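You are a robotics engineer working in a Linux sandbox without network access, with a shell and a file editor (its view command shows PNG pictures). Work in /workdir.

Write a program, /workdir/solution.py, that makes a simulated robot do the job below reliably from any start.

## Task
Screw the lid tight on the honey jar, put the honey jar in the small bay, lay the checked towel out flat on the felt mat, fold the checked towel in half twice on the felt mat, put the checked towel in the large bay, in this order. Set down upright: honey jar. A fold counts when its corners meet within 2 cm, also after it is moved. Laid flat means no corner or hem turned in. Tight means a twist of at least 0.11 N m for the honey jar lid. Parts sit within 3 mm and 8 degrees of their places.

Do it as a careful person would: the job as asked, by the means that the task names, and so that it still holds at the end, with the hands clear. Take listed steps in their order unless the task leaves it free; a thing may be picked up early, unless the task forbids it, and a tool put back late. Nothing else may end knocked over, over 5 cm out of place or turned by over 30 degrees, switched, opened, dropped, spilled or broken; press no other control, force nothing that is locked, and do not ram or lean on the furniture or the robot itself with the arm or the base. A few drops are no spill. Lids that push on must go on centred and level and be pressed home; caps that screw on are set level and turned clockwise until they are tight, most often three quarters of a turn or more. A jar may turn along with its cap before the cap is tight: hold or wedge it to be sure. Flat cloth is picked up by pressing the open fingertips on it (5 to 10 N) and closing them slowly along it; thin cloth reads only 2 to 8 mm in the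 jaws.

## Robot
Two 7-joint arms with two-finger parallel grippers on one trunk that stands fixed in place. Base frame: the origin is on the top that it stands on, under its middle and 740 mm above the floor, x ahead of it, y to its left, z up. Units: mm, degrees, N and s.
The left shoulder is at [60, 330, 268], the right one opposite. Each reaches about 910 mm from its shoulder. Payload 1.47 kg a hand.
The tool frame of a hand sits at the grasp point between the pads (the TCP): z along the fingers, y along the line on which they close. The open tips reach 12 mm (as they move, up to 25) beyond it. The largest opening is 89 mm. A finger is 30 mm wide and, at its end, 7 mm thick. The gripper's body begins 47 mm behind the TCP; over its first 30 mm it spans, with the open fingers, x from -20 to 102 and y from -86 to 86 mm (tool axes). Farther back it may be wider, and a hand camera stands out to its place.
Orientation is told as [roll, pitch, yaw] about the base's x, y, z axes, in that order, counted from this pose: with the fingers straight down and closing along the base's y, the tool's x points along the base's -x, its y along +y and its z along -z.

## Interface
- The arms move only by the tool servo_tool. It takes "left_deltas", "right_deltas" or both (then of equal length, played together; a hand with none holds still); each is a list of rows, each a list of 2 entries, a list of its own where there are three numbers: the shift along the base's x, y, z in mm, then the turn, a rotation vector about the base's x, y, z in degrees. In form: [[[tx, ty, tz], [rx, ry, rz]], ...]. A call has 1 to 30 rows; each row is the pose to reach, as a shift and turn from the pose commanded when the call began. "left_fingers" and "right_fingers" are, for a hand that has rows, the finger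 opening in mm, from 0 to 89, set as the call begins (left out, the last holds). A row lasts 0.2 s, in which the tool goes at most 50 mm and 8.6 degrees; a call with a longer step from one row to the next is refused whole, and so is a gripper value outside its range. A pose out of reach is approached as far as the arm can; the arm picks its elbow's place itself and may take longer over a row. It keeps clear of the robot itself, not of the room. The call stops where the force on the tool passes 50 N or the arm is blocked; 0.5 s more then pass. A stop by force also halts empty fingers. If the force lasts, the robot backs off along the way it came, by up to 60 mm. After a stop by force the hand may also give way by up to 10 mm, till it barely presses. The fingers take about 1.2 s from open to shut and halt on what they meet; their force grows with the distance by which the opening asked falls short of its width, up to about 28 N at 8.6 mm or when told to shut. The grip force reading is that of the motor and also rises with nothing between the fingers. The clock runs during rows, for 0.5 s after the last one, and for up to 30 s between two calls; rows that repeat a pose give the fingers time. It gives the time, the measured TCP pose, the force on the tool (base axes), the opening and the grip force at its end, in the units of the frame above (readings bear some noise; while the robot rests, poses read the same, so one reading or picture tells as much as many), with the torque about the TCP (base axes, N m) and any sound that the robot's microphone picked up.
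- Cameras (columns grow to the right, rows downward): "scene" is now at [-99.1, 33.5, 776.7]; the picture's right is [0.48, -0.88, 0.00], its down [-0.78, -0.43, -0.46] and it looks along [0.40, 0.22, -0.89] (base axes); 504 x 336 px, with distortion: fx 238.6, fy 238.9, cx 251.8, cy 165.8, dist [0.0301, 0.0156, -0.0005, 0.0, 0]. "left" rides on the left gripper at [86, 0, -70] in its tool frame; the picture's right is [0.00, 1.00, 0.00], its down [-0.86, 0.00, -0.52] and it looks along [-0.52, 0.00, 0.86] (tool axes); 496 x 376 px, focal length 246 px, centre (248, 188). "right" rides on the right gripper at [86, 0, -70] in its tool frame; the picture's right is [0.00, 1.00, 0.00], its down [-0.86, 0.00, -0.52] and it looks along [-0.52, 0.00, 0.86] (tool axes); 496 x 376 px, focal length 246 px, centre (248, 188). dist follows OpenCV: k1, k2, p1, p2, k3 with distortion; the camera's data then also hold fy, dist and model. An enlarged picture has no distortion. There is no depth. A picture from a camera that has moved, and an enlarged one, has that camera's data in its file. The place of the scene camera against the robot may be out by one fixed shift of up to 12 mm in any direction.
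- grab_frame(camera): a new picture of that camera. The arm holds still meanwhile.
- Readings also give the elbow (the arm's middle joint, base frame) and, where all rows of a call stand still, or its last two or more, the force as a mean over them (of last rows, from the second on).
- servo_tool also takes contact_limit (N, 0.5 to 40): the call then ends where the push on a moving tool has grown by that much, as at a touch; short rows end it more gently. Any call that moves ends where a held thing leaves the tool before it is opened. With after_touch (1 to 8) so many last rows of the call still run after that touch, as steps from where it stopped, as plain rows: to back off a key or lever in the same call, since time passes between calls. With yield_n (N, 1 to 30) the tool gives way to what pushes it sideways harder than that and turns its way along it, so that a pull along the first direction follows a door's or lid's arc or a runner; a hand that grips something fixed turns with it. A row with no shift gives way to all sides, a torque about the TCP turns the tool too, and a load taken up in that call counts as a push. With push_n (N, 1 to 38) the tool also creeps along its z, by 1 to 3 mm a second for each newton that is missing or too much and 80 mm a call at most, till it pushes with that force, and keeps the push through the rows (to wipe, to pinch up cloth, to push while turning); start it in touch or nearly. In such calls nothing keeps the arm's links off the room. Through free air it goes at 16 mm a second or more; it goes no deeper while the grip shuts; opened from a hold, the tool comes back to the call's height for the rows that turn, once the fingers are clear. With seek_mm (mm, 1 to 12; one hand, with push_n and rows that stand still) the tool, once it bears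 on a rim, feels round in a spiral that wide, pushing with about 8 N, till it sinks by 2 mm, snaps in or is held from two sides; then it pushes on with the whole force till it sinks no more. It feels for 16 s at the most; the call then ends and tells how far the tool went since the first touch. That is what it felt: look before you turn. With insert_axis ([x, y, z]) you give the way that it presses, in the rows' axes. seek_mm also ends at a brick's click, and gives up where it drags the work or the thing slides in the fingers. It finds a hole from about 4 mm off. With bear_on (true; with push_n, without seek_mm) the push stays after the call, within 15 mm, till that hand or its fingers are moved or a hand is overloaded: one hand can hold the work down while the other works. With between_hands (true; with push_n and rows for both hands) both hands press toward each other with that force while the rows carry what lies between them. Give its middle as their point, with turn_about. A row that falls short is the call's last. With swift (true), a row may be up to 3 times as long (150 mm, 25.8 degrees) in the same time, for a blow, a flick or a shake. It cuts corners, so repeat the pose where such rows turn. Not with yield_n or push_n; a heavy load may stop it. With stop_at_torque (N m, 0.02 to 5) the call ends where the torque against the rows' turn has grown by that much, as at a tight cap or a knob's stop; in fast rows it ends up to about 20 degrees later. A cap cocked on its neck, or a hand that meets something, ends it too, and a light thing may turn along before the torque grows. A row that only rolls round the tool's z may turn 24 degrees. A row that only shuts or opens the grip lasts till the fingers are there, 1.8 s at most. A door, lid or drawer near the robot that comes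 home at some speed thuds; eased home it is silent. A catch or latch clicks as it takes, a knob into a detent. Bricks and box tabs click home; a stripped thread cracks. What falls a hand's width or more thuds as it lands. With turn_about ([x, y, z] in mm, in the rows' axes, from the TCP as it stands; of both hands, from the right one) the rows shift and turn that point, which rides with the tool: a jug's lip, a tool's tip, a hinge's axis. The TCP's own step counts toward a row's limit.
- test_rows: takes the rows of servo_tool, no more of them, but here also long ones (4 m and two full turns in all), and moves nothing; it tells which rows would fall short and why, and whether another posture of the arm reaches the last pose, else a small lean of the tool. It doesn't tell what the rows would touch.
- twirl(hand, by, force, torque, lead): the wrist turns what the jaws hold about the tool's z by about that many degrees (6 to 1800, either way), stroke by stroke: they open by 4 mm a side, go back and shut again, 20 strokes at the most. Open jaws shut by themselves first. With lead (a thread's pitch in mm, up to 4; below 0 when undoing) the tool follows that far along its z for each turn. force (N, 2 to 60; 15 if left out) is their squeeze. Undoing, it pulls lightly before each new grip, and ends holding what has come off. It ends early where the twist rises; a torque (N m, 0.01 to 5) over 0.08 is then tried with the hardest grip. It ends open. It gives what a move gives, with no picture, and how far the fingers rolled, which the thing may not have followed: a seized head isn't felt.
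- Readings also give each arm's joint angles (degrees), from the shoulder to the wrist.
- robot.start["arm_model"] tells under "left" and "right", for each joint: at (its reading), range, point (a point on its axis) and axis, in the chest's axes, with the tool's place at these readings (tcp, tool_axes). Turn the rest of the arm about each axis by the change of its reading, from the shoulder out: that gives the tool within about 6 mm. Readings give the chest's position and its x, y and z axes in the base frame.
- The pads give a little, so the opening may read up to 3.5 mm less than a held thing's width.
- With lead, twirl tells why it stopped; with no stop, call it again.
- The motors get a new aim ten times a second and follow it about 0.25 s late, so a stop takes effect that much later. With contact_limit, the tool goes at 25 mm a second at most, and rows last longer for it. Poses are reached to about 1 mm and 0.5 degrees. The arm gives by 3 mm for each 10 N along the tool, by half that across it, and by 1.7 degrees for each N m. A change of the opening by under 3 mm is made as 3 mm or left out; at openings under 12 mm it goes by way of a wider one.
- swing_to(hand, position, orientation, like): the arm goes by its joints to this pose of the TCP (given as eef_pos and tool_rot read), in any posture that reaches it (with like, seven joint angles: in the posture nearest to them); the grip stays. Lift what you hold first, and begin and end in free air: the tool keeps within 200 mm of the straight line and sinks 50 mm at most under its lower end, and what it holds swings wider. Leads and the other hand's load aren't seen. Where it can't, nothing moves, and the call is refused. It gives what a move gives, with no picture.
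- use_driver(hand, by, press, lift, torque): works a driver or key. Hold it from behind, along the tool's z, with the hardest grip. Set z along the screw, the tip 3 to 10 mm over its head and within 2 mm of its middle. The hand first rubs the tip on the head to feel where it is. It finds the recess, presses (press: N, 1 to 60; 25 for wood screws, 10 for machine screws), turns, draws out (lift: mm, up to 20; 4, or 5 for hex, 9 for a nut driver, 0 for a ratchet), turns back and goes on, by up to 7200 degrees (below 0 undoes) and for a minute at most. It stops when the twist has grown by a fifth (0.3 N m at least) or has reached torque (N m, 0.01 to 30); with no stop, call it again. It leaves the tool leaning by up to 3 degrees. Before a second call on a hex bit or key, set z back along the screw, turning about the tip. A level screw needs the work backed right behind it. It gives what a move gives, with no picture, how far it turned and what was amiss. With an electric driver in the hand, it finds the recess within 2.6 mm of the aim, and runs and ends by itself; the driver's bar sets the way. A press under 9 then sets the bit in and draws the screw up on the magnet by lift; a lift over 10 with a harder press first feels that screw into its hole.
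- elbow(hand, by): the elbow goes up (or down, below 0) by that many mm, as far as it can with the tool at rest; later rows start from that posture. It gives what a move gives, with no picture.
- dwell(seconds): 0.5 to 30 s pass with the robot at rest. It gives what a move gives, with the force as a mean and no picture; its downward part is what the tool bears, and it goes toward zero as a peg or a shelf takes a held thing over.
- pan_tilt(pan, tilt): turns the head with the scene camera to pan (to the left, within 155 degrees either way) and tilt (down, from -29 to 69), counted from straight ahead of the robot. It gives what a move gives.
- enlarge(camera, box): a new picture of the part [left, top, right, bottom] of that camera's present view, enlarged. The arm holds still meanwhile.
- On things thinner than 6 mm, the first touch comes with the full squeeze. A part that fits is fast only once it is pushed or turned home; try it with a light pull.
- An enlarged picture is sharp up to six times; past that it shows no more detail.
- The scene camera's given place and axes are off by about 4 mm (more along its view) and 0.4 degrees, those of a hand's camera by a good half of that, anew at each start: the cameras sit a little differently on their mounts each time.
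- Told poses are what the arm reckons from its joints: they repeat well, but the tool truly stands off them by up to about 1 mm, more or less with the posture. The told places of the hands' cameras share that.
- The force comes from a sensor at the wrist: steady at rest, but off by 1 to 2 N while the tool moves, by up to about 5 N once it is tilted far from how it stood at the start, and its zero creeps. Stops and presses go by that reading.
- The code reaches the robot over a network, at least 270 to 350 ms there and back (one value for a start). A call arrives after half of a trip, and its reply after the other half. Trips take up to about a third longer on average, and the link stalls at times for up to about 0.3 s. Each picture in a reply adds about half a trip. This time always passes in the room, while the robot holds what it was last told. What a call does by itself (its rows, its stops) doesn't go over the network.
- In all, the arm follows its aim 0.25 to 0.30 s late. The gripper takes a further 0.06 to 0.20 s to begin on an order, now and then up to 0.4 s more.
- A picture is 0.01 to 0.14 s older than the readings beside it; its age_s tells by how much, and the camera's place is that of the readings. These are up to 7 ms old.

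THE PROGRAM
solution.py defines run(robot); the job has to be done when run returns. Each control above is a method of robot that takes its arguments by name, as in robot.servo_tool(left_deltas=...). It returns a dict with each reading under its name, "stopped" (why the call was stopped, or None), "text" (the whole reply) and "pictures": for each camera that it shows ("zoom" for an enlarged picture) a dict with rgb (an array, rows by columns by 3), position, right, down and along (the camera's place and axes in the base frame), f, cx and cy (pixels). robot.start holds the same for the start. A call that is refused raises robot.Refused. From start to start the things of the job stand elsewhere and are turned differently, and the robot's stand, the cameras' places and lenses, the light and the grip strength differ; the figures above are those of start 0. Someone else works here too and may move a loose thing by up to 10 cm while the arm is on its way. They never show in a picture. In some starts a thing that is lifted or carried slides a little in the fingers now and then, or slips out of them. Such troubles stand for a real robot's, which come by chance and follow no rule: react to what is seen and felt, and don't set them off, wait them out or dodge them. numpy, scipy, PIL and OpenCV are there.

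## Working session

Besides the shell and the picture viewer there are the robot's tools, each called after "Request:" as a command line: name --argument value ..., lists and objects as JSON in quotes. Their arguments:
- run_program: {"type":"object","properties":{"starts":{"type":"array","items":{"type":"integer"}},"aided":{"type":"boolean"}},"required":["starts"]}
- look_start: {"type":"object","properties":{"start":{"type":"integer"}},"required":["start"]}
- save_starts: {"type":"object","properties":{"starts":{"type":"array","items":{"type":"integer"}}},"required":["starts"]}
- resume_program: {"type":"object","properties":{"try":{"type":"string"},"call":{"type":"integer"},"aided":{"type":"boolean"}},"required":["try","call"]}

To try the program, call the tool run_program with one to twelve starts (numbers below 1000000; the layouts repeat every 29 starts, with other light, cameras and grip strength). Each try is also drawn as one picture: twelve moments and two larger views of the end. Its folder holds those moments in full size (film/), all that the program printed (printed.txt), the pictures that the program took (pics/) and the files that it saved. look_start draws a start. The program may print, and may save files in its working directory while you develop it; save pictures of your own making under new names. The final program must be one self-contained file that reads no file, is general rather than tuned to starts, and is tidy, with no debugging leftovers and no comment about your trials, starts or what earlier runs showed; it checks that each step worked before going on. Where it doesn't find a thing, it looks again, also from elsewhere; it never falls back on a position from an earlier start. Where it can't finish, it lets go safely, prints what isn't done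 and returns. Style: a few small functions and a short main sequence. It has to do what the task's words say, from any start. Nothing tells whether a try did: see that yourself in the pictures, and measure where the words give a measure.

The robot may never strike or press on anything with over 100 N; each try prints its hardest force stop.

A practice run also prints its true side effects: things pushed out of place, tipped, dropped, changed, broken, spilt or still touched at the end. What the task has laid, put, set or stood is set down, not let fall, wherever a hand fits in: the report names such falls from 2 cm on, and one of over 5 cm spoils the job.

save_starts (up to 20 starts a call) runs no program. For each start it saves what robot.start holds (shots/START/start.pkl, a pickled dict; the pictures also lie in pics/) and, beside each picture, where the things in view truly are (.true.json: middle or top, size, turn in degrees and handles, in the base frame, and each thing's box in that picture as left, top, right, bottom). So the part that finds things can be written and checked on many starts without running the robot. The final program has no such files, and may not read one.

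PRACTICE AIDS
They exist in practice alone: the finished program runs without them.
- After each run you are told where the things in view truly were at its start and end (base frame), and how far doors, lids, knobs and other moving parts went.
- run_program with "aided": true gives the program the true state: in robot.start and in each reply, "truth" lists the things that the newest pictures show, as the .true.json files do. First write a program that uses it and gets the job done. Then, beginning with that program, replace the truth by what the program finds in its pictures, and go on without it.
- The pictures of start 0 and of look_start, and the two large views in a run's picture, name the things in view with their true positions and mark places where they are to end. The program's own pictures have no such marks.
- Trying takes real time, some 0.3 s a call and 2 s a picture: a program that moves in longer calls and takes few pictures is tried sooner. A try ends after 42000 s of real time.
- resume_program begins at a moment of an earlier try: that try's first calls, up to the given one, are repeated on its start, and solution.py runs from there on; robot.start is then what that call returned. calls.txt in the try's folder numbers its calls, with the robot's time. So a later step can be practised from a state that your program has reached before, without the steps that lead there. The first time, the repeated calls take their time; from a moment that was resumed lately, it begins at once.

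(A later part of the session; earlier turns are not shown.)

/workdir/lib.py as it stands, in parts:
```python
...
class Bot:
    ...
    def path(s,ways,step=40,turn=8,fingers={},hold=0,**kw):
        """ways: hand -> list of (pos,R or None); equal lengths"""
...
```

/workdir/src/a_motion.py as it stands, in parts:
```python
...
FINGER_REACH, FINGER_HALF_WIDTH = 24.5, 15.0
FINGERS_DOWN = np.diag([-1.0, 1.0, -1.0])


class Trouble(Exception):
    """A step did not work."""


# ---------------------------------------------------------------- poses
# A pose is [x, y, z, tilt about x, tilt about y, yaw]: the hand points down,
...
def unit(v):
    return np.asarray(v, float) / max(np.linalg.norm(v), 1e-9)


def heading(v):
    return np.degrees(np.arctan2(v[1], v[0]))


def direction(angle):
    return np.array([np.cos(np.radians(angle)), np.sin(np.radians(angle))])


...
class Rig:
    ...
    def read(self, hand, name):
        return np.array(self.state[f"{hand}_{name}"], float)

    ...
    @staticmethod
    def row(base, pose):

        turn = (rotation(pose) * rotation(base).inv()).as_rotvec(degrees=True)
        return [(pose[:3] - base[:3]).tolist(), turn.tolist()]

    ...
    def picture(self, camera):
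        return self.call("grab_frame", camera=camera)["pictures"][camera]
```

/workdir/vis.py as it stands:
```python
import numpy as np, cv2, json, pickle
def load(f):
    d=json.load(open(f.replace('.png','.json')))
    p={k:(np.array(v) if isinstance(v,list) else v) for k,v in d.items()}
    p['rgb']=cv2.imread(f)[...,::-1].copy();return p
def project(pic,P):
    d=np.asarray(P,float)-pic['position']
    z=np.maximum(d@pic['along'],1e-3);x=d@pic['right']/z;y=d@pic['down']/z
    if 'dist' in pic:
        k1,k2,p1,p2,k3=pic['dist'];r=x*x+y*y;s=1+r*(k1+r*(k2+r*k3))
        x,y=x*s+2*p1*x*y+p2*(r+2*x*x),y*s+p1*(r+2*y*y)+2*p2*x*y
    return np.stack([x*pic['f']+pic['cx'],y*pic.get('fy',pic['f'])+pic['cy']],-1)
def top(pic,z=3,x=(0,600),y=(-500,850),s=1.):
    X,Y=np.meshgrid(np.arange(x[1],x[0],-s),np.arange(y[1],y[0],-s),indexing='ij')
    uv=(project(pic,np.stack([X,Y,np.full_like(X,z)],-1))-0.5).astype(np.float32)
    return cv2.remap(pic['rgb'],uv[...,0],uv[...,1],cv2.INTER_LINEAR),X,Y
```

View /workdir/tmp/m.png

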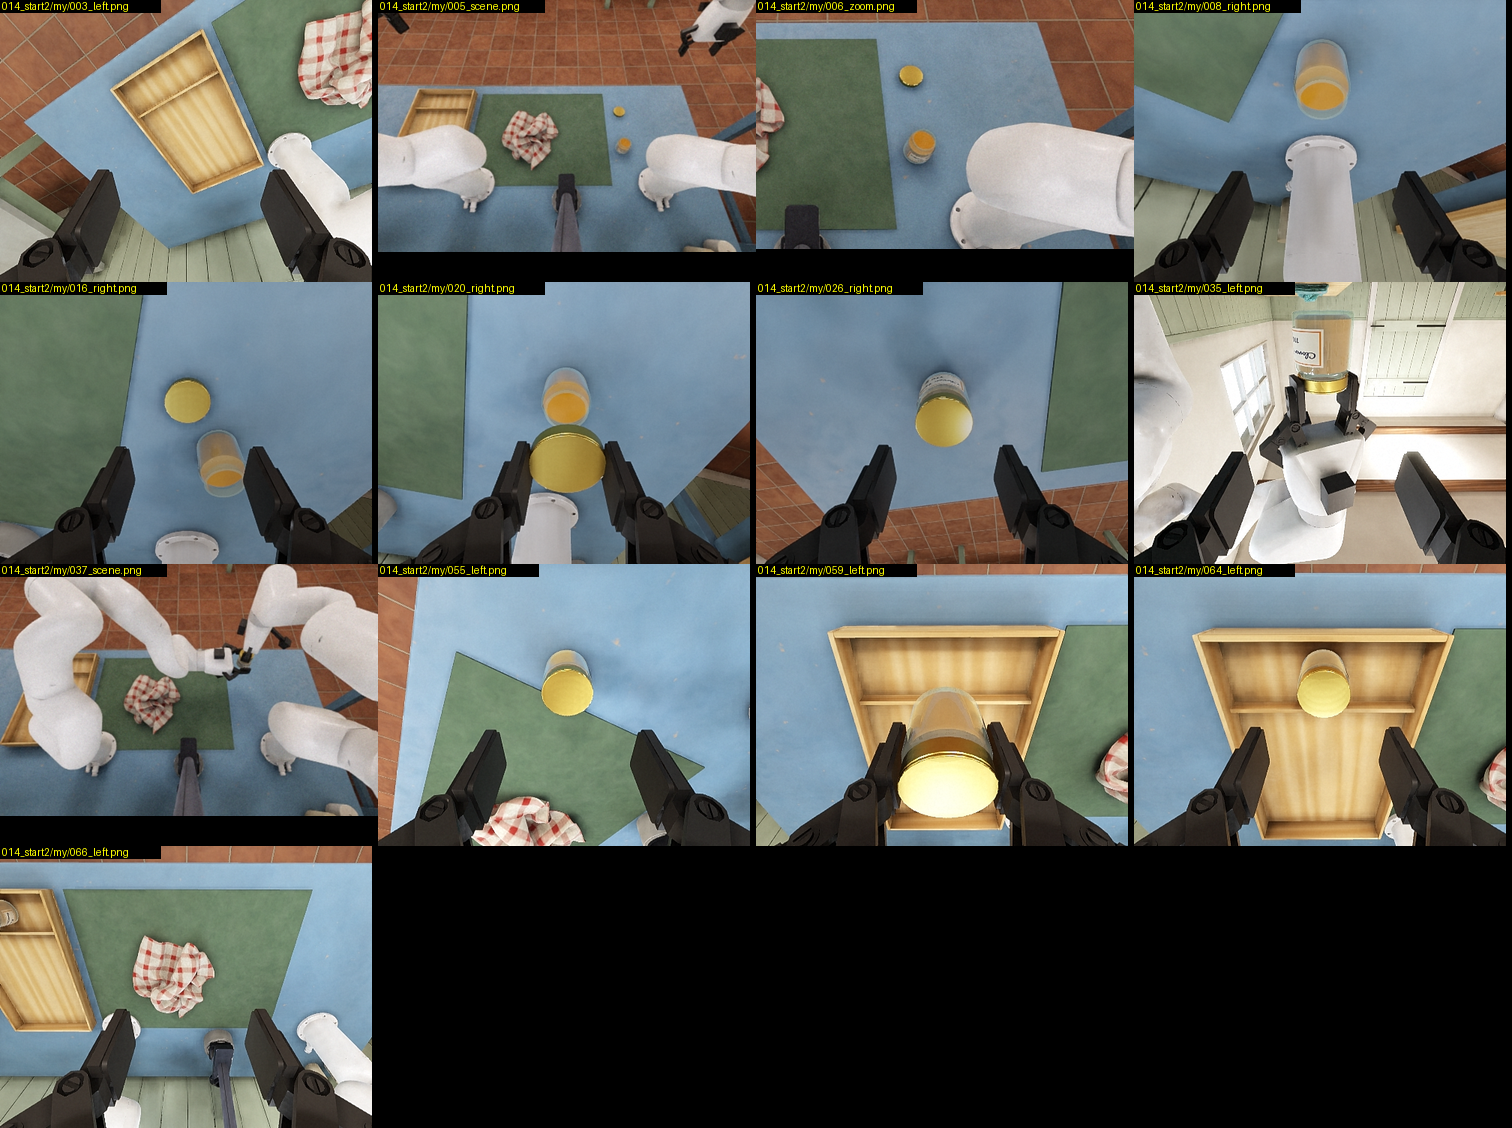

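```bash
cd /workdir && cat > tmp/t1.py <<'EOF'
import sys;sys.path.insert(0,'/workdir')
import vis,glob,numpy as np,cv2
rows=[]
for s in [0,1,2,3,4,5,6,7,9,10,11]:
    fs=sorted(glob.glob(f'runs/014_start{s}/my/*.png'))
    ps=[vis.load(f) for f in fs];R=[p for p,f in zip(ps,fs) if 'right' in f];L=[p for p,f in zip(ps,fs) if 'left' in f];Z=[p for p,f in zip(ps,fs) if 'zoom' in f]
    row=[]
    def crop(p,n,z):
        t=p['truth'].item() if hasattr(p['truth'],'item') else p['truth'];c=t[n].get('centre');
        im,_,_=vis.top(p,z,(c[0]-50,c[0]+50),(c[1]-50,c[1]+50),0.75);im=im.copy();cv2.drawMarker(im,(67,67),(0,0,0),0,8);return im
    row=[crop(Z[0],'honey jar lid',12),crop(Z[0],'honey jar',50),crop(R[-3],'honey jar lid',12),crop(R[-2],'honey jar',50),crop(R[-2],'honey jar',62),crop(R[-1],'honey jar',67),crop(L[-4],'honey jar',64),crop(L[-2],'honey jar',70),crop(R[0],'honey jar',50)]
    rows.append(np.vstack(row))
cv2.imwrite('tmp/m.png',np.hstack(rows)[...,::-1])
EOF
python3 tmp/t1.py
```

```text
(no output)
```

View /workdir/tmp/m.png

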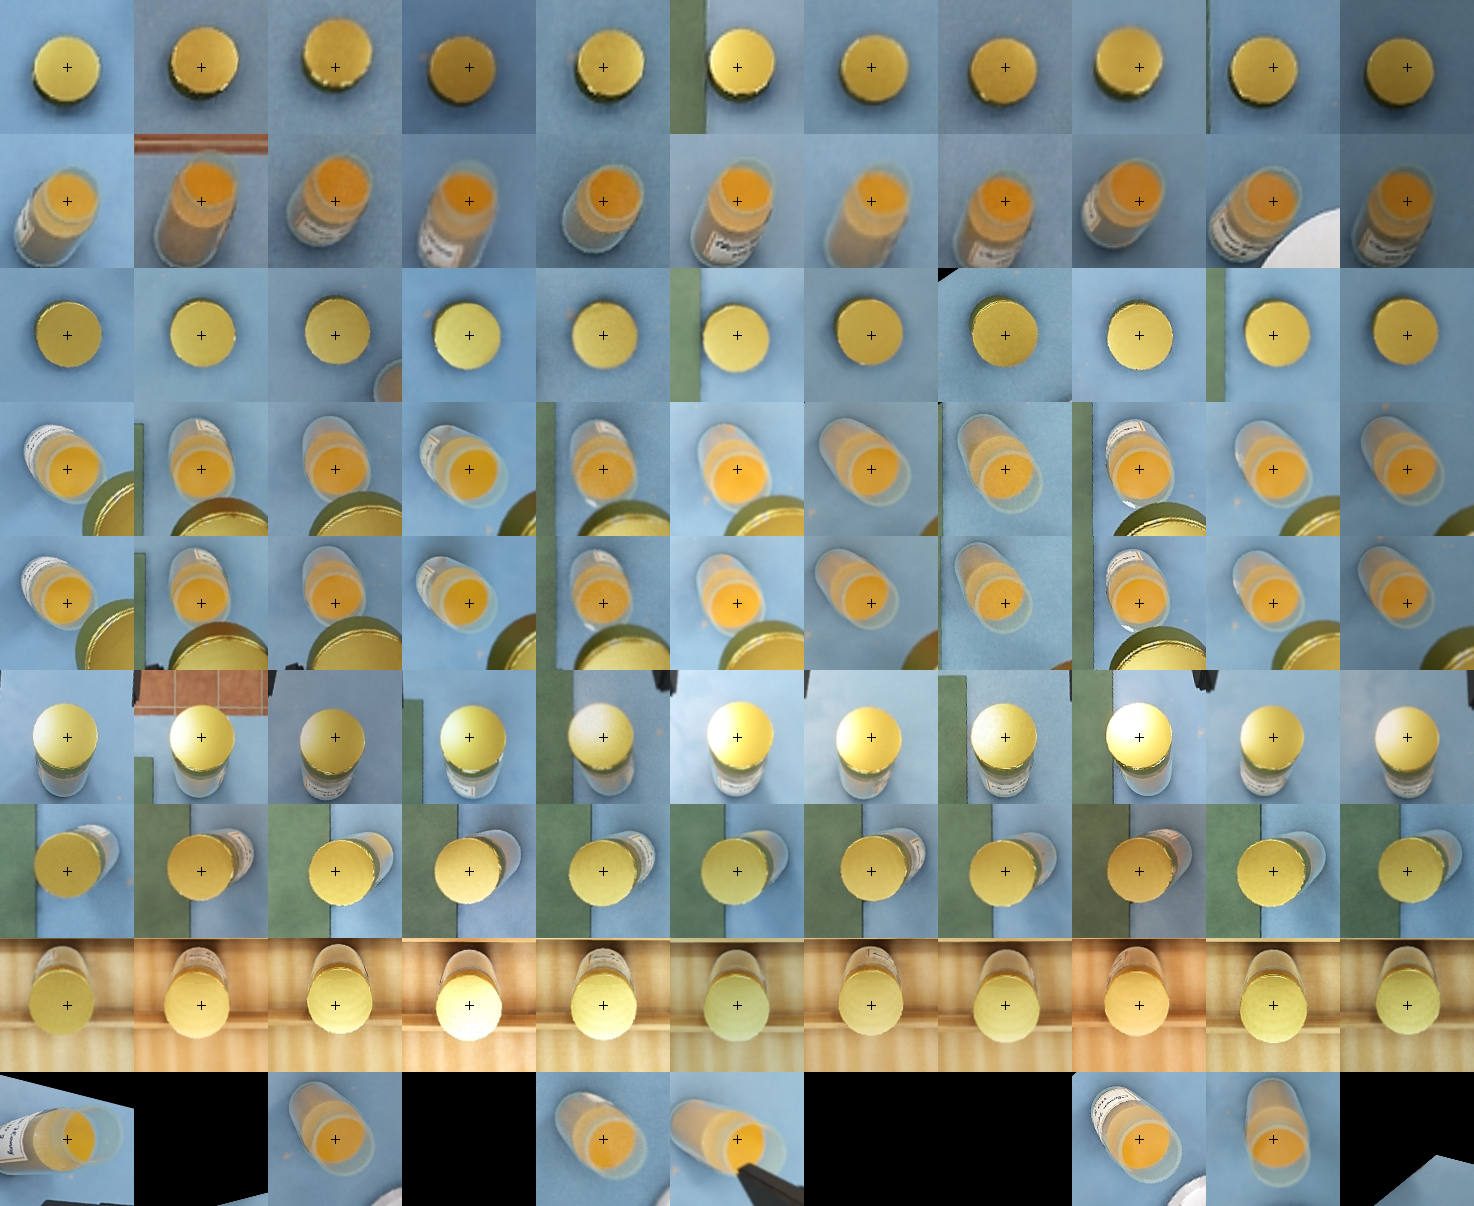

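```bash
cd /workdir && cat > tmp/t2.py <<'EOF'
import glob,cv2,numpy as np
out=[]
for h in('left','right'):
    fs=glob.glob(f'shots/*/pics/000_{h}.png')
    a=np.array([cv2.imread(f).max(-1)<75 for f in fs]).mean(0)
    out.append(np.dstack([(a*255).astype(np.uint8)]*3).copy())
    poly=np.array([[0,376],[0,300],[85,250],[112,212],[168,212],[172,255],[140,376]])
    for p in(poly,poly*[-1,1]+[496,0]):cv2.polylines(out[-1],[p],True,(0,0,255))
cv2.imwrite('tmp/m.png',np.hstack(out))
EOF
python3 tmp/t2.py; cat runs/014_start2/my/003_left.json | cut -c1-1500; grep -h "\* honey" runs/014_start*/log.txt | wc -l; python3 - <<'EOF'
import json,glob,collections
c=collections.defaultdict(list)
for s in range(29):
    for f in glob.glob(f'/workdir/shots/{s}/pics/*.true.json'):
        t=json.load(open(f));t=t if isinstance(t,list) else t.get('things',t)
        m=[x for x in t if x['name']=='felt mat']
        if m: c[tuple(round(v) for v in m[0]['top'][:2])].append(s);break
print(dict(c))
EOF
```

```text
{"position": [494.4, 437.3, 470.6], "right": [-0.4984, -0.867, 0.0007], "down": [-0.7416, 0.4268, 0.5177], "along": [-0.4491, 0.2575, -0.8556], "f": 246.5, "cx": 248.0, "cy": 188.0, "age_s": 0.037, "truth": {"honey jar": {"name": "honey jar", "centre": [203.0, -225.0, 31.0], "size": [52.0, 51.0, 62.0], "yaw": -80.0, "tilt": 0, "foot_top_z": [0.0, 62.0]}, "honey jar lid": {"name": "honey jar lid", "centre": [373.0, -234.0, 6.0], "size": [49.0, 49.0, 12.0], "yaw": 128.0, "tilt": 0, "foot_top_z": [0.0, 12.0]}, "small bay": {"name": "small bay", "top": [427.0, 535.0, 6.0], "size": [232.0, 84.0], "yaw": 90.0}, "checked towel": {"name": "checked towel", "centre": [244.0, 157.0, 24.0], "corners": [[221.0, 256.0, 22.0], [109.0, 134.0, 12.0], [276.0, 36.0, 11.0], [372.0, 217.0, 4.0]], "top_z":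 83.0, "own_corners": [[109.0, 134.0, 12.0], [196.0, 207.0, 4.0], [356.0, 174.0, 4.0], [263.0, 82.0, 14.0]], "lies_open": 0.27}, "felt mat": {"name": "felt mat", "top": [265.0, 110.0, 3.0], "size": [550.0, 410.0], "yaw": 90.0}, "gift tray": {"name": "gift tray", "centre": [275.0, 535.0, 20.0], "size": [244.0, 400.0, 40.0], "yaw": -90.0, "tilt": 0, "foot_top_z": [0.0, 40.0]}, "large bay": {"name": "large bay", "top": [230.0, 535.0, 6.0], "size": [232.0, 298.0], "yaw": 90.0}}, "who": ["run", "<module>"], "state": {"left_eef_pos": [420.4, 480.2, 400.3], "left_tool_rot": [0.0, -0.1, 150.0], "left_force": [-0.1, -0.2, -0.1], "left_ft_torque": [0.04, -0.01, 0.0], "left_gripper_width": 88.9, "left_grasp
453
{(265, 210): [0, 23], (265, 110): [1, 2, 7, 8, 10, 12, 13, 17, 25, 28], (315, 160): [3, 4, 5, 6, 9, 11, 14, 15, 18, 19, 27], (215, 110): [16, 21], (315, 110): [20], (265, 160): [24]}
```

View /workdir/tmp/m.png

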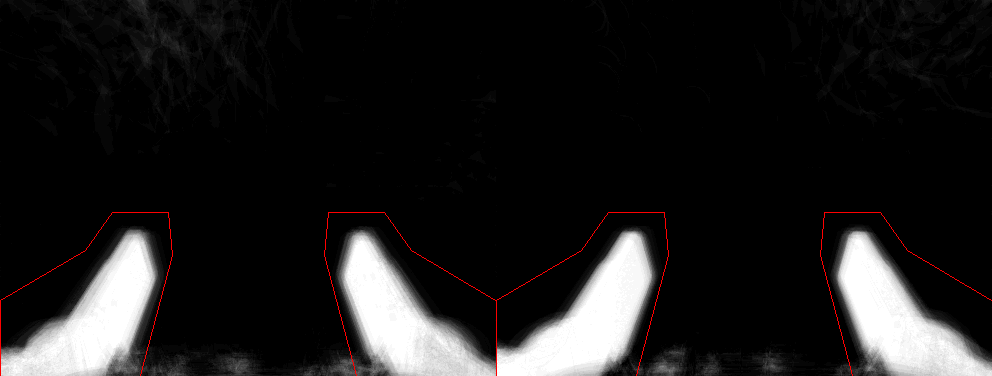

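```bash
cd /workdir && cat > src/b_vision.py <<'EOF'
# ---------------------------------------------------------------- seeing

OPEN_FINGER = np.array([[0, 376], [0, 325], [55, 305], [118, 216], [158, 216], [170, 275], [145, 376]])


class View:
    """A hand camera's picture redrawn as a map of one level: rows along x, columns along y."""

    def __init__(self, picture, centre, half, z, step=1.0):
        self.step, self.origin = step, np.asarray(centre[:2], float) - half
        rows, columns = np.mgrid[:int(2 * half / step), :int(2 * half / step)]
        self.xy = self.origin + step * np.stack([rows, columns], -1)
        ray = np.dstack([self.xy, np.full(rows.shape, z)]) - picture["position"]
        depth = np.maximum(ray @ picture["along"], 1)
        u = np.float32(ray @ picture["right"] / depth * picture["f"] + picture["cx"] - 0.5)
        v = np.float32(ray @ picture["down"] / depth * picture["f"] + picture["cy"] - 0.5)
        clear = np.full(picture["rgb"].shape[:2], 255, np.uint8)
        cv2.fillPoly(clear, [OPEN_FINGER, OPEN_FINGER * [-1, 1] + [clear.shape[1], 0]], 0)
        self.seen = cv2.remap(clear, u, v, cv2.INTER_LINEAR) == 255
        self.rgb = cv2.remap(np.float32(picture["rgb"]), u, v, cv2.INTER_LINEAR, borderMode=cv2.BORDER_REPLICATE)
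        logs = np.log(cv2.GaussianBlur(self.rgb, (0, 0), 1.0 / step) + 8)
        self.red, self.blue = logs[..., 0] - logs[..., 1], logs[..., 2] - logs[..., 1]

    def outline(self, mask):
        """The points round the largest patch of the mask, or None."""
        contours, _ = cv2.findContours(np.uint8(mask), cv2.RETR_EXTERNAL, cv2.CHAIN_APPROX_NONE)
        if not contours:
            return None
        return self.origin + self.step * max(contours, key=cv2.contourArea)[:, 0, ::-1]

    def opened(self, mask, size):
        """The mask without what is narrower than the size."""
        brush = np.ones((round(size / self.step) | 1,) * 2, np.uint8)
        return cv2.morphologyEx(np.uint8(mask), cv2.MORPH_OPEN, brush) > 0

    def within(self, polygon):
        mask = np.zeros(self.seen.shape, np.uint8)
        cv2.fillConvexPoly(mask, np.int32(np.round((polygon - self.origin) / self.step))[:, ::-1], 1)
        return mask > 0

    def mean_round(self, layer, size):
        brush = cv2.getStructuringElement(cv2.MORPH_ELLIPSE, (round(size / self.step) | 1,) * 2)
        return cv2.filter2D(np.float32(layer), -1, brush / brush.sum())


class Box:
    """A rectangle on the table, its first axis pointing away from the robot, its second to the left."""

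    def __init__(self, points):
        corners = cv2.boxPoints(cv2.minAreaRect(np.float32(points))).astype(float)
        ahead = max(np.roll(corners, 1, 0) - corners, key=lambda side: unit(side)[0])
        self.axes = np.array([unit(ahead), direction(heading(ahead) + 90)])
        self.centre = corners.mean(0)
        self.size = np.ptp(corners @ self.axes.T, axis=0)

    def at(self, ahead, left):
        return self.centre + np.array([ahead, left]) @ self.axes

    def local(self, points):
        return (np.asarray(points)[..., :2] - self.centre) @ self.axes.T

    def measures(self, size, slack):
        return np.abs(np.sort(self.size) - np.sort(size)).max() < slack


def find_lid(picture, near, half, z):
    """The middle of a gold circle of the lid's size at this height, or None."""
    view = View(picture, near, half + 35, z, 0.5 if half < 150 else 1.0)
    smooth = cv2.GaussianBlur(view.rgb, (0, 0), 0.6 / view.step)
    dx, dy = np.gradient(smooth, view.step, axis=(0, 1))
    edge = ((dx + 1j * dy) ** 2).sum(-1) / ((dx**2 + dy**2).sum(-1) + 60)
    span = np.arange(-30, 30.1, view.step)
    spoke = span[:, None] + 1j * span
    ring = np.exp(-0.5 * ((np.abs(spoke) - LID_WIDTH / 2) / 0.6) ** 2)
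    ring = ring / ring.sum() * np.exp(2j * np.angle(spoke))
    roundness = cv2.filter2D(edge.real, -1, ring.real) + cv2.filter2D(edge.imag, -1, ring.imag)
    gold = view.mean_round((view.blue < -0.25) & (view.red < 0.38), 44) > 0.3
    roundness *= gold & (view.mean_round(view.seen, LID_WIDTH) > 0.9)
    best = np.unravel_index(roundness.argmax(), roundness.shape)
    return view.xy[best] if roundness[best] > 0.5 else None


def find_open_jar(picture, near, half, lid=None):
    """The middle of the honey that shows through the jar's mouth, or None."""
    view = View(picture, near, half + 35, HONEY_LEVEL, 0.5 if half < 150 else 1.0)
    amber = np.where(view.seen & (view.red > 0.2), view.red - view.blue, 0)
    if lid is not None:
        amber[np.linalg.norm(view.xy - on_level(picture, lid, LID_HEIGHT, HONEY_LEVEL), axis=-1) < 28] = 0
    core = view.mean_round(amber, 16)
    peak = view.xy[np.unravel_index(core.argmax(), core.shape)]
    close = np.linalg.norm(view.xy - peak, axis=-1) < 32
    patch = view.opened(close & (amber > 0.8 * core.max()), 5)
    if core.max() < 1.1 or not 350 < patch.sum() * view.step**2 < 1700 or not view.seen[close].all():
        return None
    return view.xy[patch].mean(0)


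def on_level(picture, xy, z, level):
    """Where a point at one height appears on the map of another."""
    camera = np.asarray(picture["position"])
    return camera[:2] + (xy - camera[:2]) * (camera[2] - level) / (camera[2] - z)


def find_mat(picture):
    view = View(picture, picture["position"], 750, MAT_TOP, 1.5)
    outline = view.outline(view.opened(view.seen & (view.red < -0.07) & (view.blue < -0.06), 10))
    mat = None if outline is None else Box(outline)
    return mat if mat and mat.measures(MAT_SIZE, 25) else None


def find_tray(picture):
    """The tray's rim, with its first axis pointing to the end that has the small bay."""
    view = View(picture, picture["position"], 450, TRAY_HEIGHT)
    bare = view.seen & (view.red < -0.07) & (view.blue > 0)
    table = view.within(cv2.convexHull(np.float32(view.xy[view.opened(bare, 8)]))[:, 0])
    outline = view.outline(view.opened(view.seen & table & (view.red > 0) & (view.blue < -0.2), 9))
    tray = None if outline is None else Box(outline)
    return tray
EOF
cat > tmp/t3.py <<'EOF'
import sys;sys.path.insert(0,'/workdir')
import vis,glob,numpy as np,cv2,dev,os,time
os.chdir('/workdir/tmp');M=dev.load();os.chdir('/workdir')
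M.__dict__.update(LID_WIDTH=49,LID_HEIGHT=12,HONEY_LEVEL=53,MAT_TOP=3,MAT_SIZE=(410,550),TRAY_HEIGHT=40)
for s in [0,1,2,3,4,5,6,7,9,10,11]:
    fs=sorted(glob.glob(f'runs/014_start{s}/my/*.png'))
    ps=[vis.load(f) for f in fs];R=[p for p,f in zip(ps,fs) if 'right' in f];L=[p for p,f in zip(ps,fs) if 'left' in f];Z=[p for p,f in zip(ps,fs) if 'zoom' in f]
    T=lambda p,n:np.array(p['truth'][n].get('centre',p['truth'][n].get('top')))[:2]
    e=lambda a,b:None if a is None else (a-b).round(1).tolist()
    out=[]
    for p,z in((R[-3],12),(R[-1],67),(L[-4],64),(L[-2],70)):
        t=T(p,'honey jar lid');out.append(e(M.find_lid(p,t+20,100,z),t))
    p=R[-2];t=T(p,'honey jar');out.append(e(M.find_open_jar(p,t+20,100),t))
    p=R[0];t=T(p,'honey jar');out.append(e(M.find_open_jar(p,t+20,100,T(p,'honey jar lid')),t))
    m=M.find_mat(L[-1]);out.append(m and (e(m.centre,T(L[-1],'felt mat')),m.size.round().tolist()))
    m=M.find_tray(L[0]);out.append(m and (e(m.centre,T(L[-1],'small bay')-[152,0]),m.size.round().tolist()))
    print(s,*out)
EOF
python3 tmp/t3.py
```

```text
0 [0.5, -1.0] [1.0, 1.5] [4.5, -0.5] [2.5, 4.5] [1.6, -2.7] None ([3.2, 6.8], [414.0, 554.0]) ([4.1, 1.2], [396.0, 246.0])
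1 [1.0, -1.0] [-1.0, -0.5] [2.5, 0.5] [0.0, 3.0] [-4.0, -4.2] None ([-0.6, 1.6], [420.0, 558.0]) ([2.1, 2.4], [400.0, 243.0])
2 [3.0, -1.5] [-3.5, 2.0] [-1.0, -5.0] [3.5, -3.5] [1.6, -3.2] None ([5.4, -4.1], [416.0, 558.0]) ([4.9, -6.2], [397.0, 241.0])
3 [-0.5, 1.5] [-0.5, -3.0] [0.5, 1.0] [-2.5, 0.0] [1.2, -4.1] None ([-0.7, -2.5], [418.0, 557.0]) ([0.6, -2.4], [398.0, 242.0])
4 [0.0, -1.0] [1.0, 2.0] [-1.5, 0.5] [-1.5, -0.5] [-0.9, -3.0] None ([0.3, 1.5], [418.0, 559.0]) ([0.5, 0.8], [400.0, 244.0])
5 [-2.5, 1.0] [2.0, -2.0] [0.0, 2.0] [-2.5, 0.5] [-4.7, -1.3] None ([-2.1, 0.6], [417.0, 558.0]) ([-2.2, 0.8], [397.0, 243.0])
6 [2.5, 1.5] [-2.5, 2.0] [2.0, -2.0] [2.0, 0.0] [0.9, -1.2] None ([2.5, 2.4], [418.0, 556.0]) ([3.1, -0.4], [397.0, 244.0])
7 [1.5, 0.5] [0.5, 1.0] [-1.5, 2.0] [-3.0, -1.0] [-69.0, -62.7] None ([-2.1, -2.0], [419.0, 560.0]) ([-1.6, -2.7], [401.0, 242.0])
9 [-1.0, -0.5] [1.5, 0.0] [1.0, -0.5] [1.5, 2.0] [0.6, -1.5] [-4.6, -1.5] None ([3.6, 0.6], [396.0, 244.0])
10 [1.0, -3.0] [-0.5, 1.0] [-1.5, 2.0] [-3.5, -0.5] [-1.8, -3.9] [-3.6, -3.2] ([-2.8, 1.0], [423.0, 564.0]) ([-2.1, 1.9], [405.0, 245.0])
11 [2.5, 1.5] [-1.5, 0.0] [1.0, -3.0] [2.5, -0.5] [-0.1, 0.5] None ([4.7, -1.6], [414.0, 553.0]) ([2.1, -3.6], [395.0, 242.0])
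```

```bash
cd /workdir && cat > tmp/t4.py <<'EOF'
import sys;sys.path.insert(0,'/workdir')
import vis,glob,numpy as np,cv2,dev,os,time
os.chdir('/workdir/tmp');M=dev.load();os.chdir('/workdir')
np.set_printoptions(precision=2)
for s in [0,1,2,3,4,5,6,7,9,10,11]:
    fs=sorted(glob.glob(f'runs/014_start{s}/my/*left.png'))
    for f in (fs[-1],):
        p=vis.load(f);T=lambda n:np.array(p['truth'][n].get('centre',p['truth'][n].get('top')))[:2]
        v=M.View(p,T('felt mat'),400,3,1.5);d=v.xy-T('felt mat');dt=np.linalg.norm(v.xy-T('checked towel'),axis=-1)
        mat=v.seen&(d[...,0]>-80)&(d[...,0]<190)&(abs(d[...,1])<260)&(dt>170)
        tab=v.seen&(d[...,0]>-80)&(d[...,0]<190)&(d[...,1]<-290)
        tow=v.seen&(dt<65)
        print(s,*[f'{n} r{np.percentile(v.red[m],[1,50,99])} b{np.percentile(v.blue[m],[1,50,99])}' for n,m in(('mat',mat),('tab',tab))],'tow r',np.percentile(v.red[tow],[1,10,30]),'b',np.percentile(v.blue[tow],[10,50,90]))
EOF
python3 tmp/t4.py
```

```text
0 mat r[-0.25 -0.22 -0.19] b[-0.18 -0.16 -0.14] tab r[-0.28 -0.25 -0.21] b[0.13 0.15 0.17] tow r [-0.01  0.01  0.05] b [-0.07 -0.03 -0.01]
1 mat r[-0.13 -0.11 -0.09] b[-0.27 -0.25 -0.23] tab r[-0.18 -0.15 -0.12] b[0.08 0.1  0.12] tow r [0.08 0.11 0.16] b [-0.19 -0.14 -0.09]
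2 mat r[-0.19 -0.17 -0.14] b[-0.25 -0.22 -0.2 ] tab r[-0.24 -0.21 -0.18] b[0.11 0.12 0.14] tow r [0.02 0.04 0.09] b [-0.16 -0.11 -0.06]
3 mat r[-0.17 -0.14 -0.11] b[-0.22 -0.19 -0.16] tab r[-0.21 -0.19 -0.17] b[0.13 0.14 0.17] tow r [0.04 0.08 0.15] b [-0.18 -0.1  -0.04]
4 mat r[-0.23 -0.21 -0.18] b[-0.24 -0.21 -0.19] tab r[-0.26 -0.24 -0.21] b[0.11 0.12 0.14] tow r [-0.    0.02  0.06] b [-0.14 -0.09 -0.05]
5 mat r[-0.25 -0.22 -0.2 ] b[-0.21 -0.19 -0.18] tab r[-0.29 -0.27 -0.24] b[0.13 0.15 0.17] tow r [-0.04 -0.01  0.04] b [-0.14 -0.08 -0.03]
6 mat r[-0.17 -0.15 -0.12] b[-0.26 -0.24 -0.22] tab r[-0.21 -0.19 -0.16] b[0.08 0.1  0.12] tow r [0.05 0.07 0.11] b [-0.17 -0.12 -0.08]
7 mat r[-0.19 -0.17 -0.15] b[-0.24 -0.21 -0.2 ] tab r[-0.24 -0.21 -0.18] b[0.11 0.13 0.15] tow r [0.03 0.04 0.1 ] b [-0.15 -0.09 -0.06]
9 mat r[-0.08 -0.06 -0.04] b[-0.31 -0.29 -0.27] tab r[-0.13 -0.1  -0.07] b[0.04 0.06 0.08] tow r [0.13 0.15 0.2 ] b [-0.22 -0.17 -0.13]
10 mat r[-0.24 -0.22 -0.19] b[-0.25 -0.22 -0.2 ] tab r[-0.3  -0.27 -0.23] b[0.11 0.13 0.15] tow r [-0.    0.01  0.06] b [-0.15 -0.1  -0.07]
11 mat r[-0.28 -0.25 -0.22] b[-0.22 -0.19 -0.17] tab r[-0.33 -0.29 -0.26] b[0.14 0.16 0.18] tow r [-0.03 -0.02  0.02] b [-0.11 -0.07 -0.04]
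```

```bash
cd /workdir && python3 - <<'EOF'
s=open('src/b_vision.py').read()
a=s.index('        logs = np.log(');b=s.index('    def outline')
s=s[:a]+'''        logs = np.log(cv2.GaussianBlur(self.rgb, (0, 0), 1.0 / step) + 8)
        cast = colour_cast(picture["rgb"])
        self.red = logs[..., 0] - logs[..., 1] - cast
        self.blue = logs[..., 2] - logs[..., 1] + 0.6 * cast

'''+s[b:]
s=s.replace('''class View:''','''def colour_cast(rgb):
    """How much too warm the picture is, judged by its coolest parts: the table and the mat."""
    pixels = cv2.blur(np.float32(rgb), (5, 5))[::3, ::3]
    pixels = pixels[pixels[..., 1] > 60] + 8
    return np.percentile(np.log(pixels[:, 0] / pixels[:, 1]), 10) + 0.22 if len(pixels) else 0.0


class View:''',1)
a=s.index('    roundness *= gold');b=s.index('    best = np.unravel')
s=s[:a]+'    roundness *= gold\n'+s[b:]
a=s.index('def find_open_jar')
s=s[:a]+'''def find_open_jar(picture, near, half, lid=None):
    """The middle of the honey that shows through the jar's mouth, or None. The lid's top is left out."""
    view = View(picture, near, half + 35, HONEY_LEVEL, 0.5 if half < 150 else 1.0)
    amber = np.where(view.seen & (view.red > 0.15), view.red - view.blue, 0)
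    if lid is not None:
        camera = np.asarray(picture["position"])
        scale = (camera[2] - HONEY_LEVEL) / (camera[2] - lid[2])
        amber[np.linalg.norm(view.xy - (camera + (lid - camera) * scale)[:2], axis=-1) < 31 * scale] = 0
    core = view.mean_round(amber, 16)
    close = np.linalg.norm(view.xy - view.xy[np.unravel_index(core.argmax(), core.shape)], axis=-1) < 28
    patch = view.opened(close & (amber > 0.8 * core.max()), 5)
    if core.max() < 1.1 or not 350 < patch.sum() * view.step**2 < 1700 or view.seen[close].mean() < 0.9:
        return None
    return view.xy[patch].mean(0)


def table_area(view):
    """Where the table and the mat lie, with all that is on them."""
    bare = view.opened(view.seen & (view.red < -0.08) & (view.rgb[..., 1] > 50), 12)
    _, labels, stats, _ = cv2.connectedComponentsWithStats(np.uint8(bare))
    wide = bare & (stats[labels, cv2.CC_STAT_AREA] * view.step**2 > 4000)
    return view.within(cv2.convexHull(np.float32(view.xy[wide]))[:, 0]) if wide.any() else wide


def find_mat(picture):
    view = View(picture, picture["position"], 750, MAT_TOP, 1.5)
    outline = view.outline(view.opened(view.seen & (view.red < -0.08) & (view.blue < -0.07), 10))
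    mat = None if outline is None else Box(outline)
    return mat if mat and mat.measures(MAT_SIZE, 25) else None


def find_tray(picture):
    """The tray's rim, with its first axis pointing to the end that has the small bay."""
    view = View(picture, picture["position"], 500, TRAY_HEIGHT)
    outline = view.outline(view.opened(view.seen & table_area(view) & (view.red > 0) & (view.blue < -0.2), 9))
    tray = None if outline is None else Box(outline)
    if not tray or not tray.measures(TRAY_SIZE, 14):
        return None
    if tray.size[1] > tray.size[0]:
        tray.axes = np.array([tray.axes[1], -tray.axes[0]])
    along, across = np.moveaxis(tray.local(view.xy), -1, 0)
    ridges = np.abs(np.dstack(np.gradient(cv2.GaussianBlur(view.rgb[..., 1], (0, 0), 2))) @ tray.axes[0])
    ends = [ridges[(np.abs(along - end * TRAY_DIVIDER) < 20) & (np.abs(across) < 80)].mean() for end in (1, -1)]
    tray.axes *= np.sign(ends[0] - ends[1])
    return tray
'''
open('src/b_vision.py','w').write(s)
m=open('src/a_motion.py').read()
m=m.replace('''FINGERS_DOWN = np.diag([-1.0, 1.0, -1.0])
''','''FINGERS_DOWN = np.diag([-1.0, 1.0, -1.0])
OPEN = 89

LID_WIDTH, LID_HEIGHT, JAR_HEIGHT, HONEY_LEVEL = 49.0, 12.0, 62.0, 53.0
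MAT_SIZE, MAT_TOP = (410.0, 550.0), 3.0
TRAY_SIZE, TRAY_HEIGHT, TRAY_FLOOR = (400.0, 244.0), 40.0, 6.0
TRAY_DIVIDER, SMALL_BAY, LARGE_BAY = 107.0, 152.0, -45.0
''').replace("def row(base, pose):\n\n","def row(base, pose):\n")
open('src/a_motion.py','w').write(m)
EOF
cat > tmp/t3.py <<'EOF'
import sys;sys.path.insert(0,'/workdir')
import vis,glob,numpy as np,cv2,dev,os,time
os.chdir('/workdir/tmp');M=dev.load();os.chdir('/workdir')
for s in [0,1,2,3,4,5,6,7,9,10,11]:
    fs=sorted(glob.glob(f'runs/014_start{s}/my/*.png'))
    ps=[vis.load(f) for f in fs];R=[p for p,f in zip(ps,fs) if 'right' in f];L=[p for p,f in zip(ps,fs) if 'left' in f];Z=[p for p,f in zip(ps,fs) if 'zoom' in f]
    T=lambda p,n:np.array(p['truth'][n].get('centre',p['truth'][n].get('top')))[:2]
    e=lambda a,b:None if a is None else (a-b).round(1).tolist()
    out=[]
    for p,z in((R[-3],12),(R[-1],67),(L[-4],64),(L[-2],70)):
        t=T(p,'honey jar lid');out.append(e(M.find_lid(p,t+20,100,z),t))
    p=R[-2];tl=np.array(p['truth']['honey jar lid']['centre'])+[0,0,6];l=M.find_lid(p,tl,15,tl[2]);out.append(('held',e(l,tl[:2])))
    t=T(p,'honey jar');r=[]
    for M.HONEY_LEVEL in(50,56,53):
        j=M.find_open_jar(p,t+20,100,tl);r.append(None if l is None or j is None else e(j-l,t-tl[:2]))
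    out.append(r)
    m=M.find_mat(L[-1]);out.append(m and (e(m.centre,T(L[-1],'felt mat')),m.size.round().tolist()))
    t0=time.time();m=M.find_tray(L[0]);out.append(m and (e(m.at(152,0),T(L[-1],'small bay')),m.size.round().tolist()))
    print(s,*out,round(time.time()-t0,1))
EOF
python3 tmp/t3.py
```

```text
0 [0.5, -1.0] [1.0, 1.5] [4.5, -0.5] [2.5, 4.5] ('held', [1.0, -1.5]) [[-0.8, -2.5], [1.1, -0.1], [0.2, -1.3]] ([3.2, 6.8], [414.0, 554.0]) ([4.1, 1.2], [396.0, 246.0]) 0.2
1 [1.0, -1.0] [-1.0, -0.5] [2.5, 0.5] [0.0, 3.0] ('held', [2.0, -0.5]) [[-3.9, -2.5], [-1.0, -1.6], [-2.3, -2.1]] ([0.0, 2.0], [418.0, 558.0]) ([2.1, 2.4], [398.0, 241.0]) 0.3
2 [3.0, -1.5] [-3.5, 2.0] [-1.0, -5.0] [3.5, -3.5] ('held', [3.5, -2.0]) [[-3.2, -1.8], [-0.4, -0.8], [-1.9, -1.3]] ([5.4, -4.1], [416.0, 558.0]) ([5.2, -6.9], [397.0, 241.0]) 0.2
3 [-0.5, 1.5] [-0.5, -3.0] [0.5, 1.0] [-2.0, 0.0] ('held', [-2.5, -2.0]) [[2.3, -3.6], [4.5, -0.5], [3.5, -2.1]] ([-0.7, -2.0], [417.0, 556.0]) ([0.6, -4.1], [398.0, 241.0]) 0.2
4 [0.0, -1.0] [1.0, 2.0] [-1.5, 0.5] [-1.5, -0.5] ('held', [0.0, -1.0]) [[-2.5, -2.5], [0.5, -1.4], [-1.0, -1.9]] ([0.0, 1.6], [419.0, 559.0]) ([0.3, -0.6], [400.0, 245.0]) 0.2
5 [-2.5, 1.0] [2.0, -2.0] [0.0, 2.0] [-2.5, 0.5] ('held', [-5.5, -0.5]) [[-0.5, -1.7], [2.2, -0.1], [0.8, -0.9]] ([-2.9, 0.6], [418.0, 558.0]) ([-2.2, 0.3], [399.0, 244.0]) 0.2
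6 [2.5, 1.5] [-2.5, 2.0] [2.0, -2.0] [2.0, 0.0] ('held', [1.0, 0.0]) [[-1.5, -2.9], [1.5, 0.5], [-0.1, -1.2]] ([3.3, 2.4], [417.0, 556.0]) ([3.1, -0.9], [397.0, 243.0]) 0.2
7 [1.5, 0.5] [0.5, 1.0] [-1.5, 2.0] [-3.0, -1.0] ('held', [-1.5, -0.5]) [[-3.4, -1.3], [0.7, 1.4], [-1.4, 0.1]] ([-2.1, -2.1], [419.0, 559.0]) ([-1.6, -2.2], [401.0, 242.0]) 0.2
9 [-1.0, -0.5] [1.5, 0.0] [1.0, -0.5] [1.5, 2.0] ('held', [-2.5, -1.5]) [[1.8, -0.4], [4.4, 0.3], [3.1, 0.0]] ([2.0, 3.0], [414.0, 555.0]) ([3.9, -0.6], [395.0, 243.0]) 0.2
10 [1.0, -3.0] [-0.5, 1.0] [-1.5, 2.0] [-3.5, -0.5] ('held', [2.5, -1.0]) [[-5.7, -3.9], [-2.8, -1.9], [-4.3, -2.9]] ([-2.8, 1.0], [423.0, 564.0]) ([-1.7, 1.8], [404.0, 246.0]) 0.2
11 [2.5, 1.5] [-1.5, 0.0] [1.0, -3.0] [2.5, -0.5] ('held', [5.0, 3.0]) [[-6.6, -4.0], [-3.3, -1.6], [-4.9, -2.8]] ([4.0, -0.8], [416.0, 555.0]) ([2.1, -2.6], [397.0, 244.0]) 0.2
```

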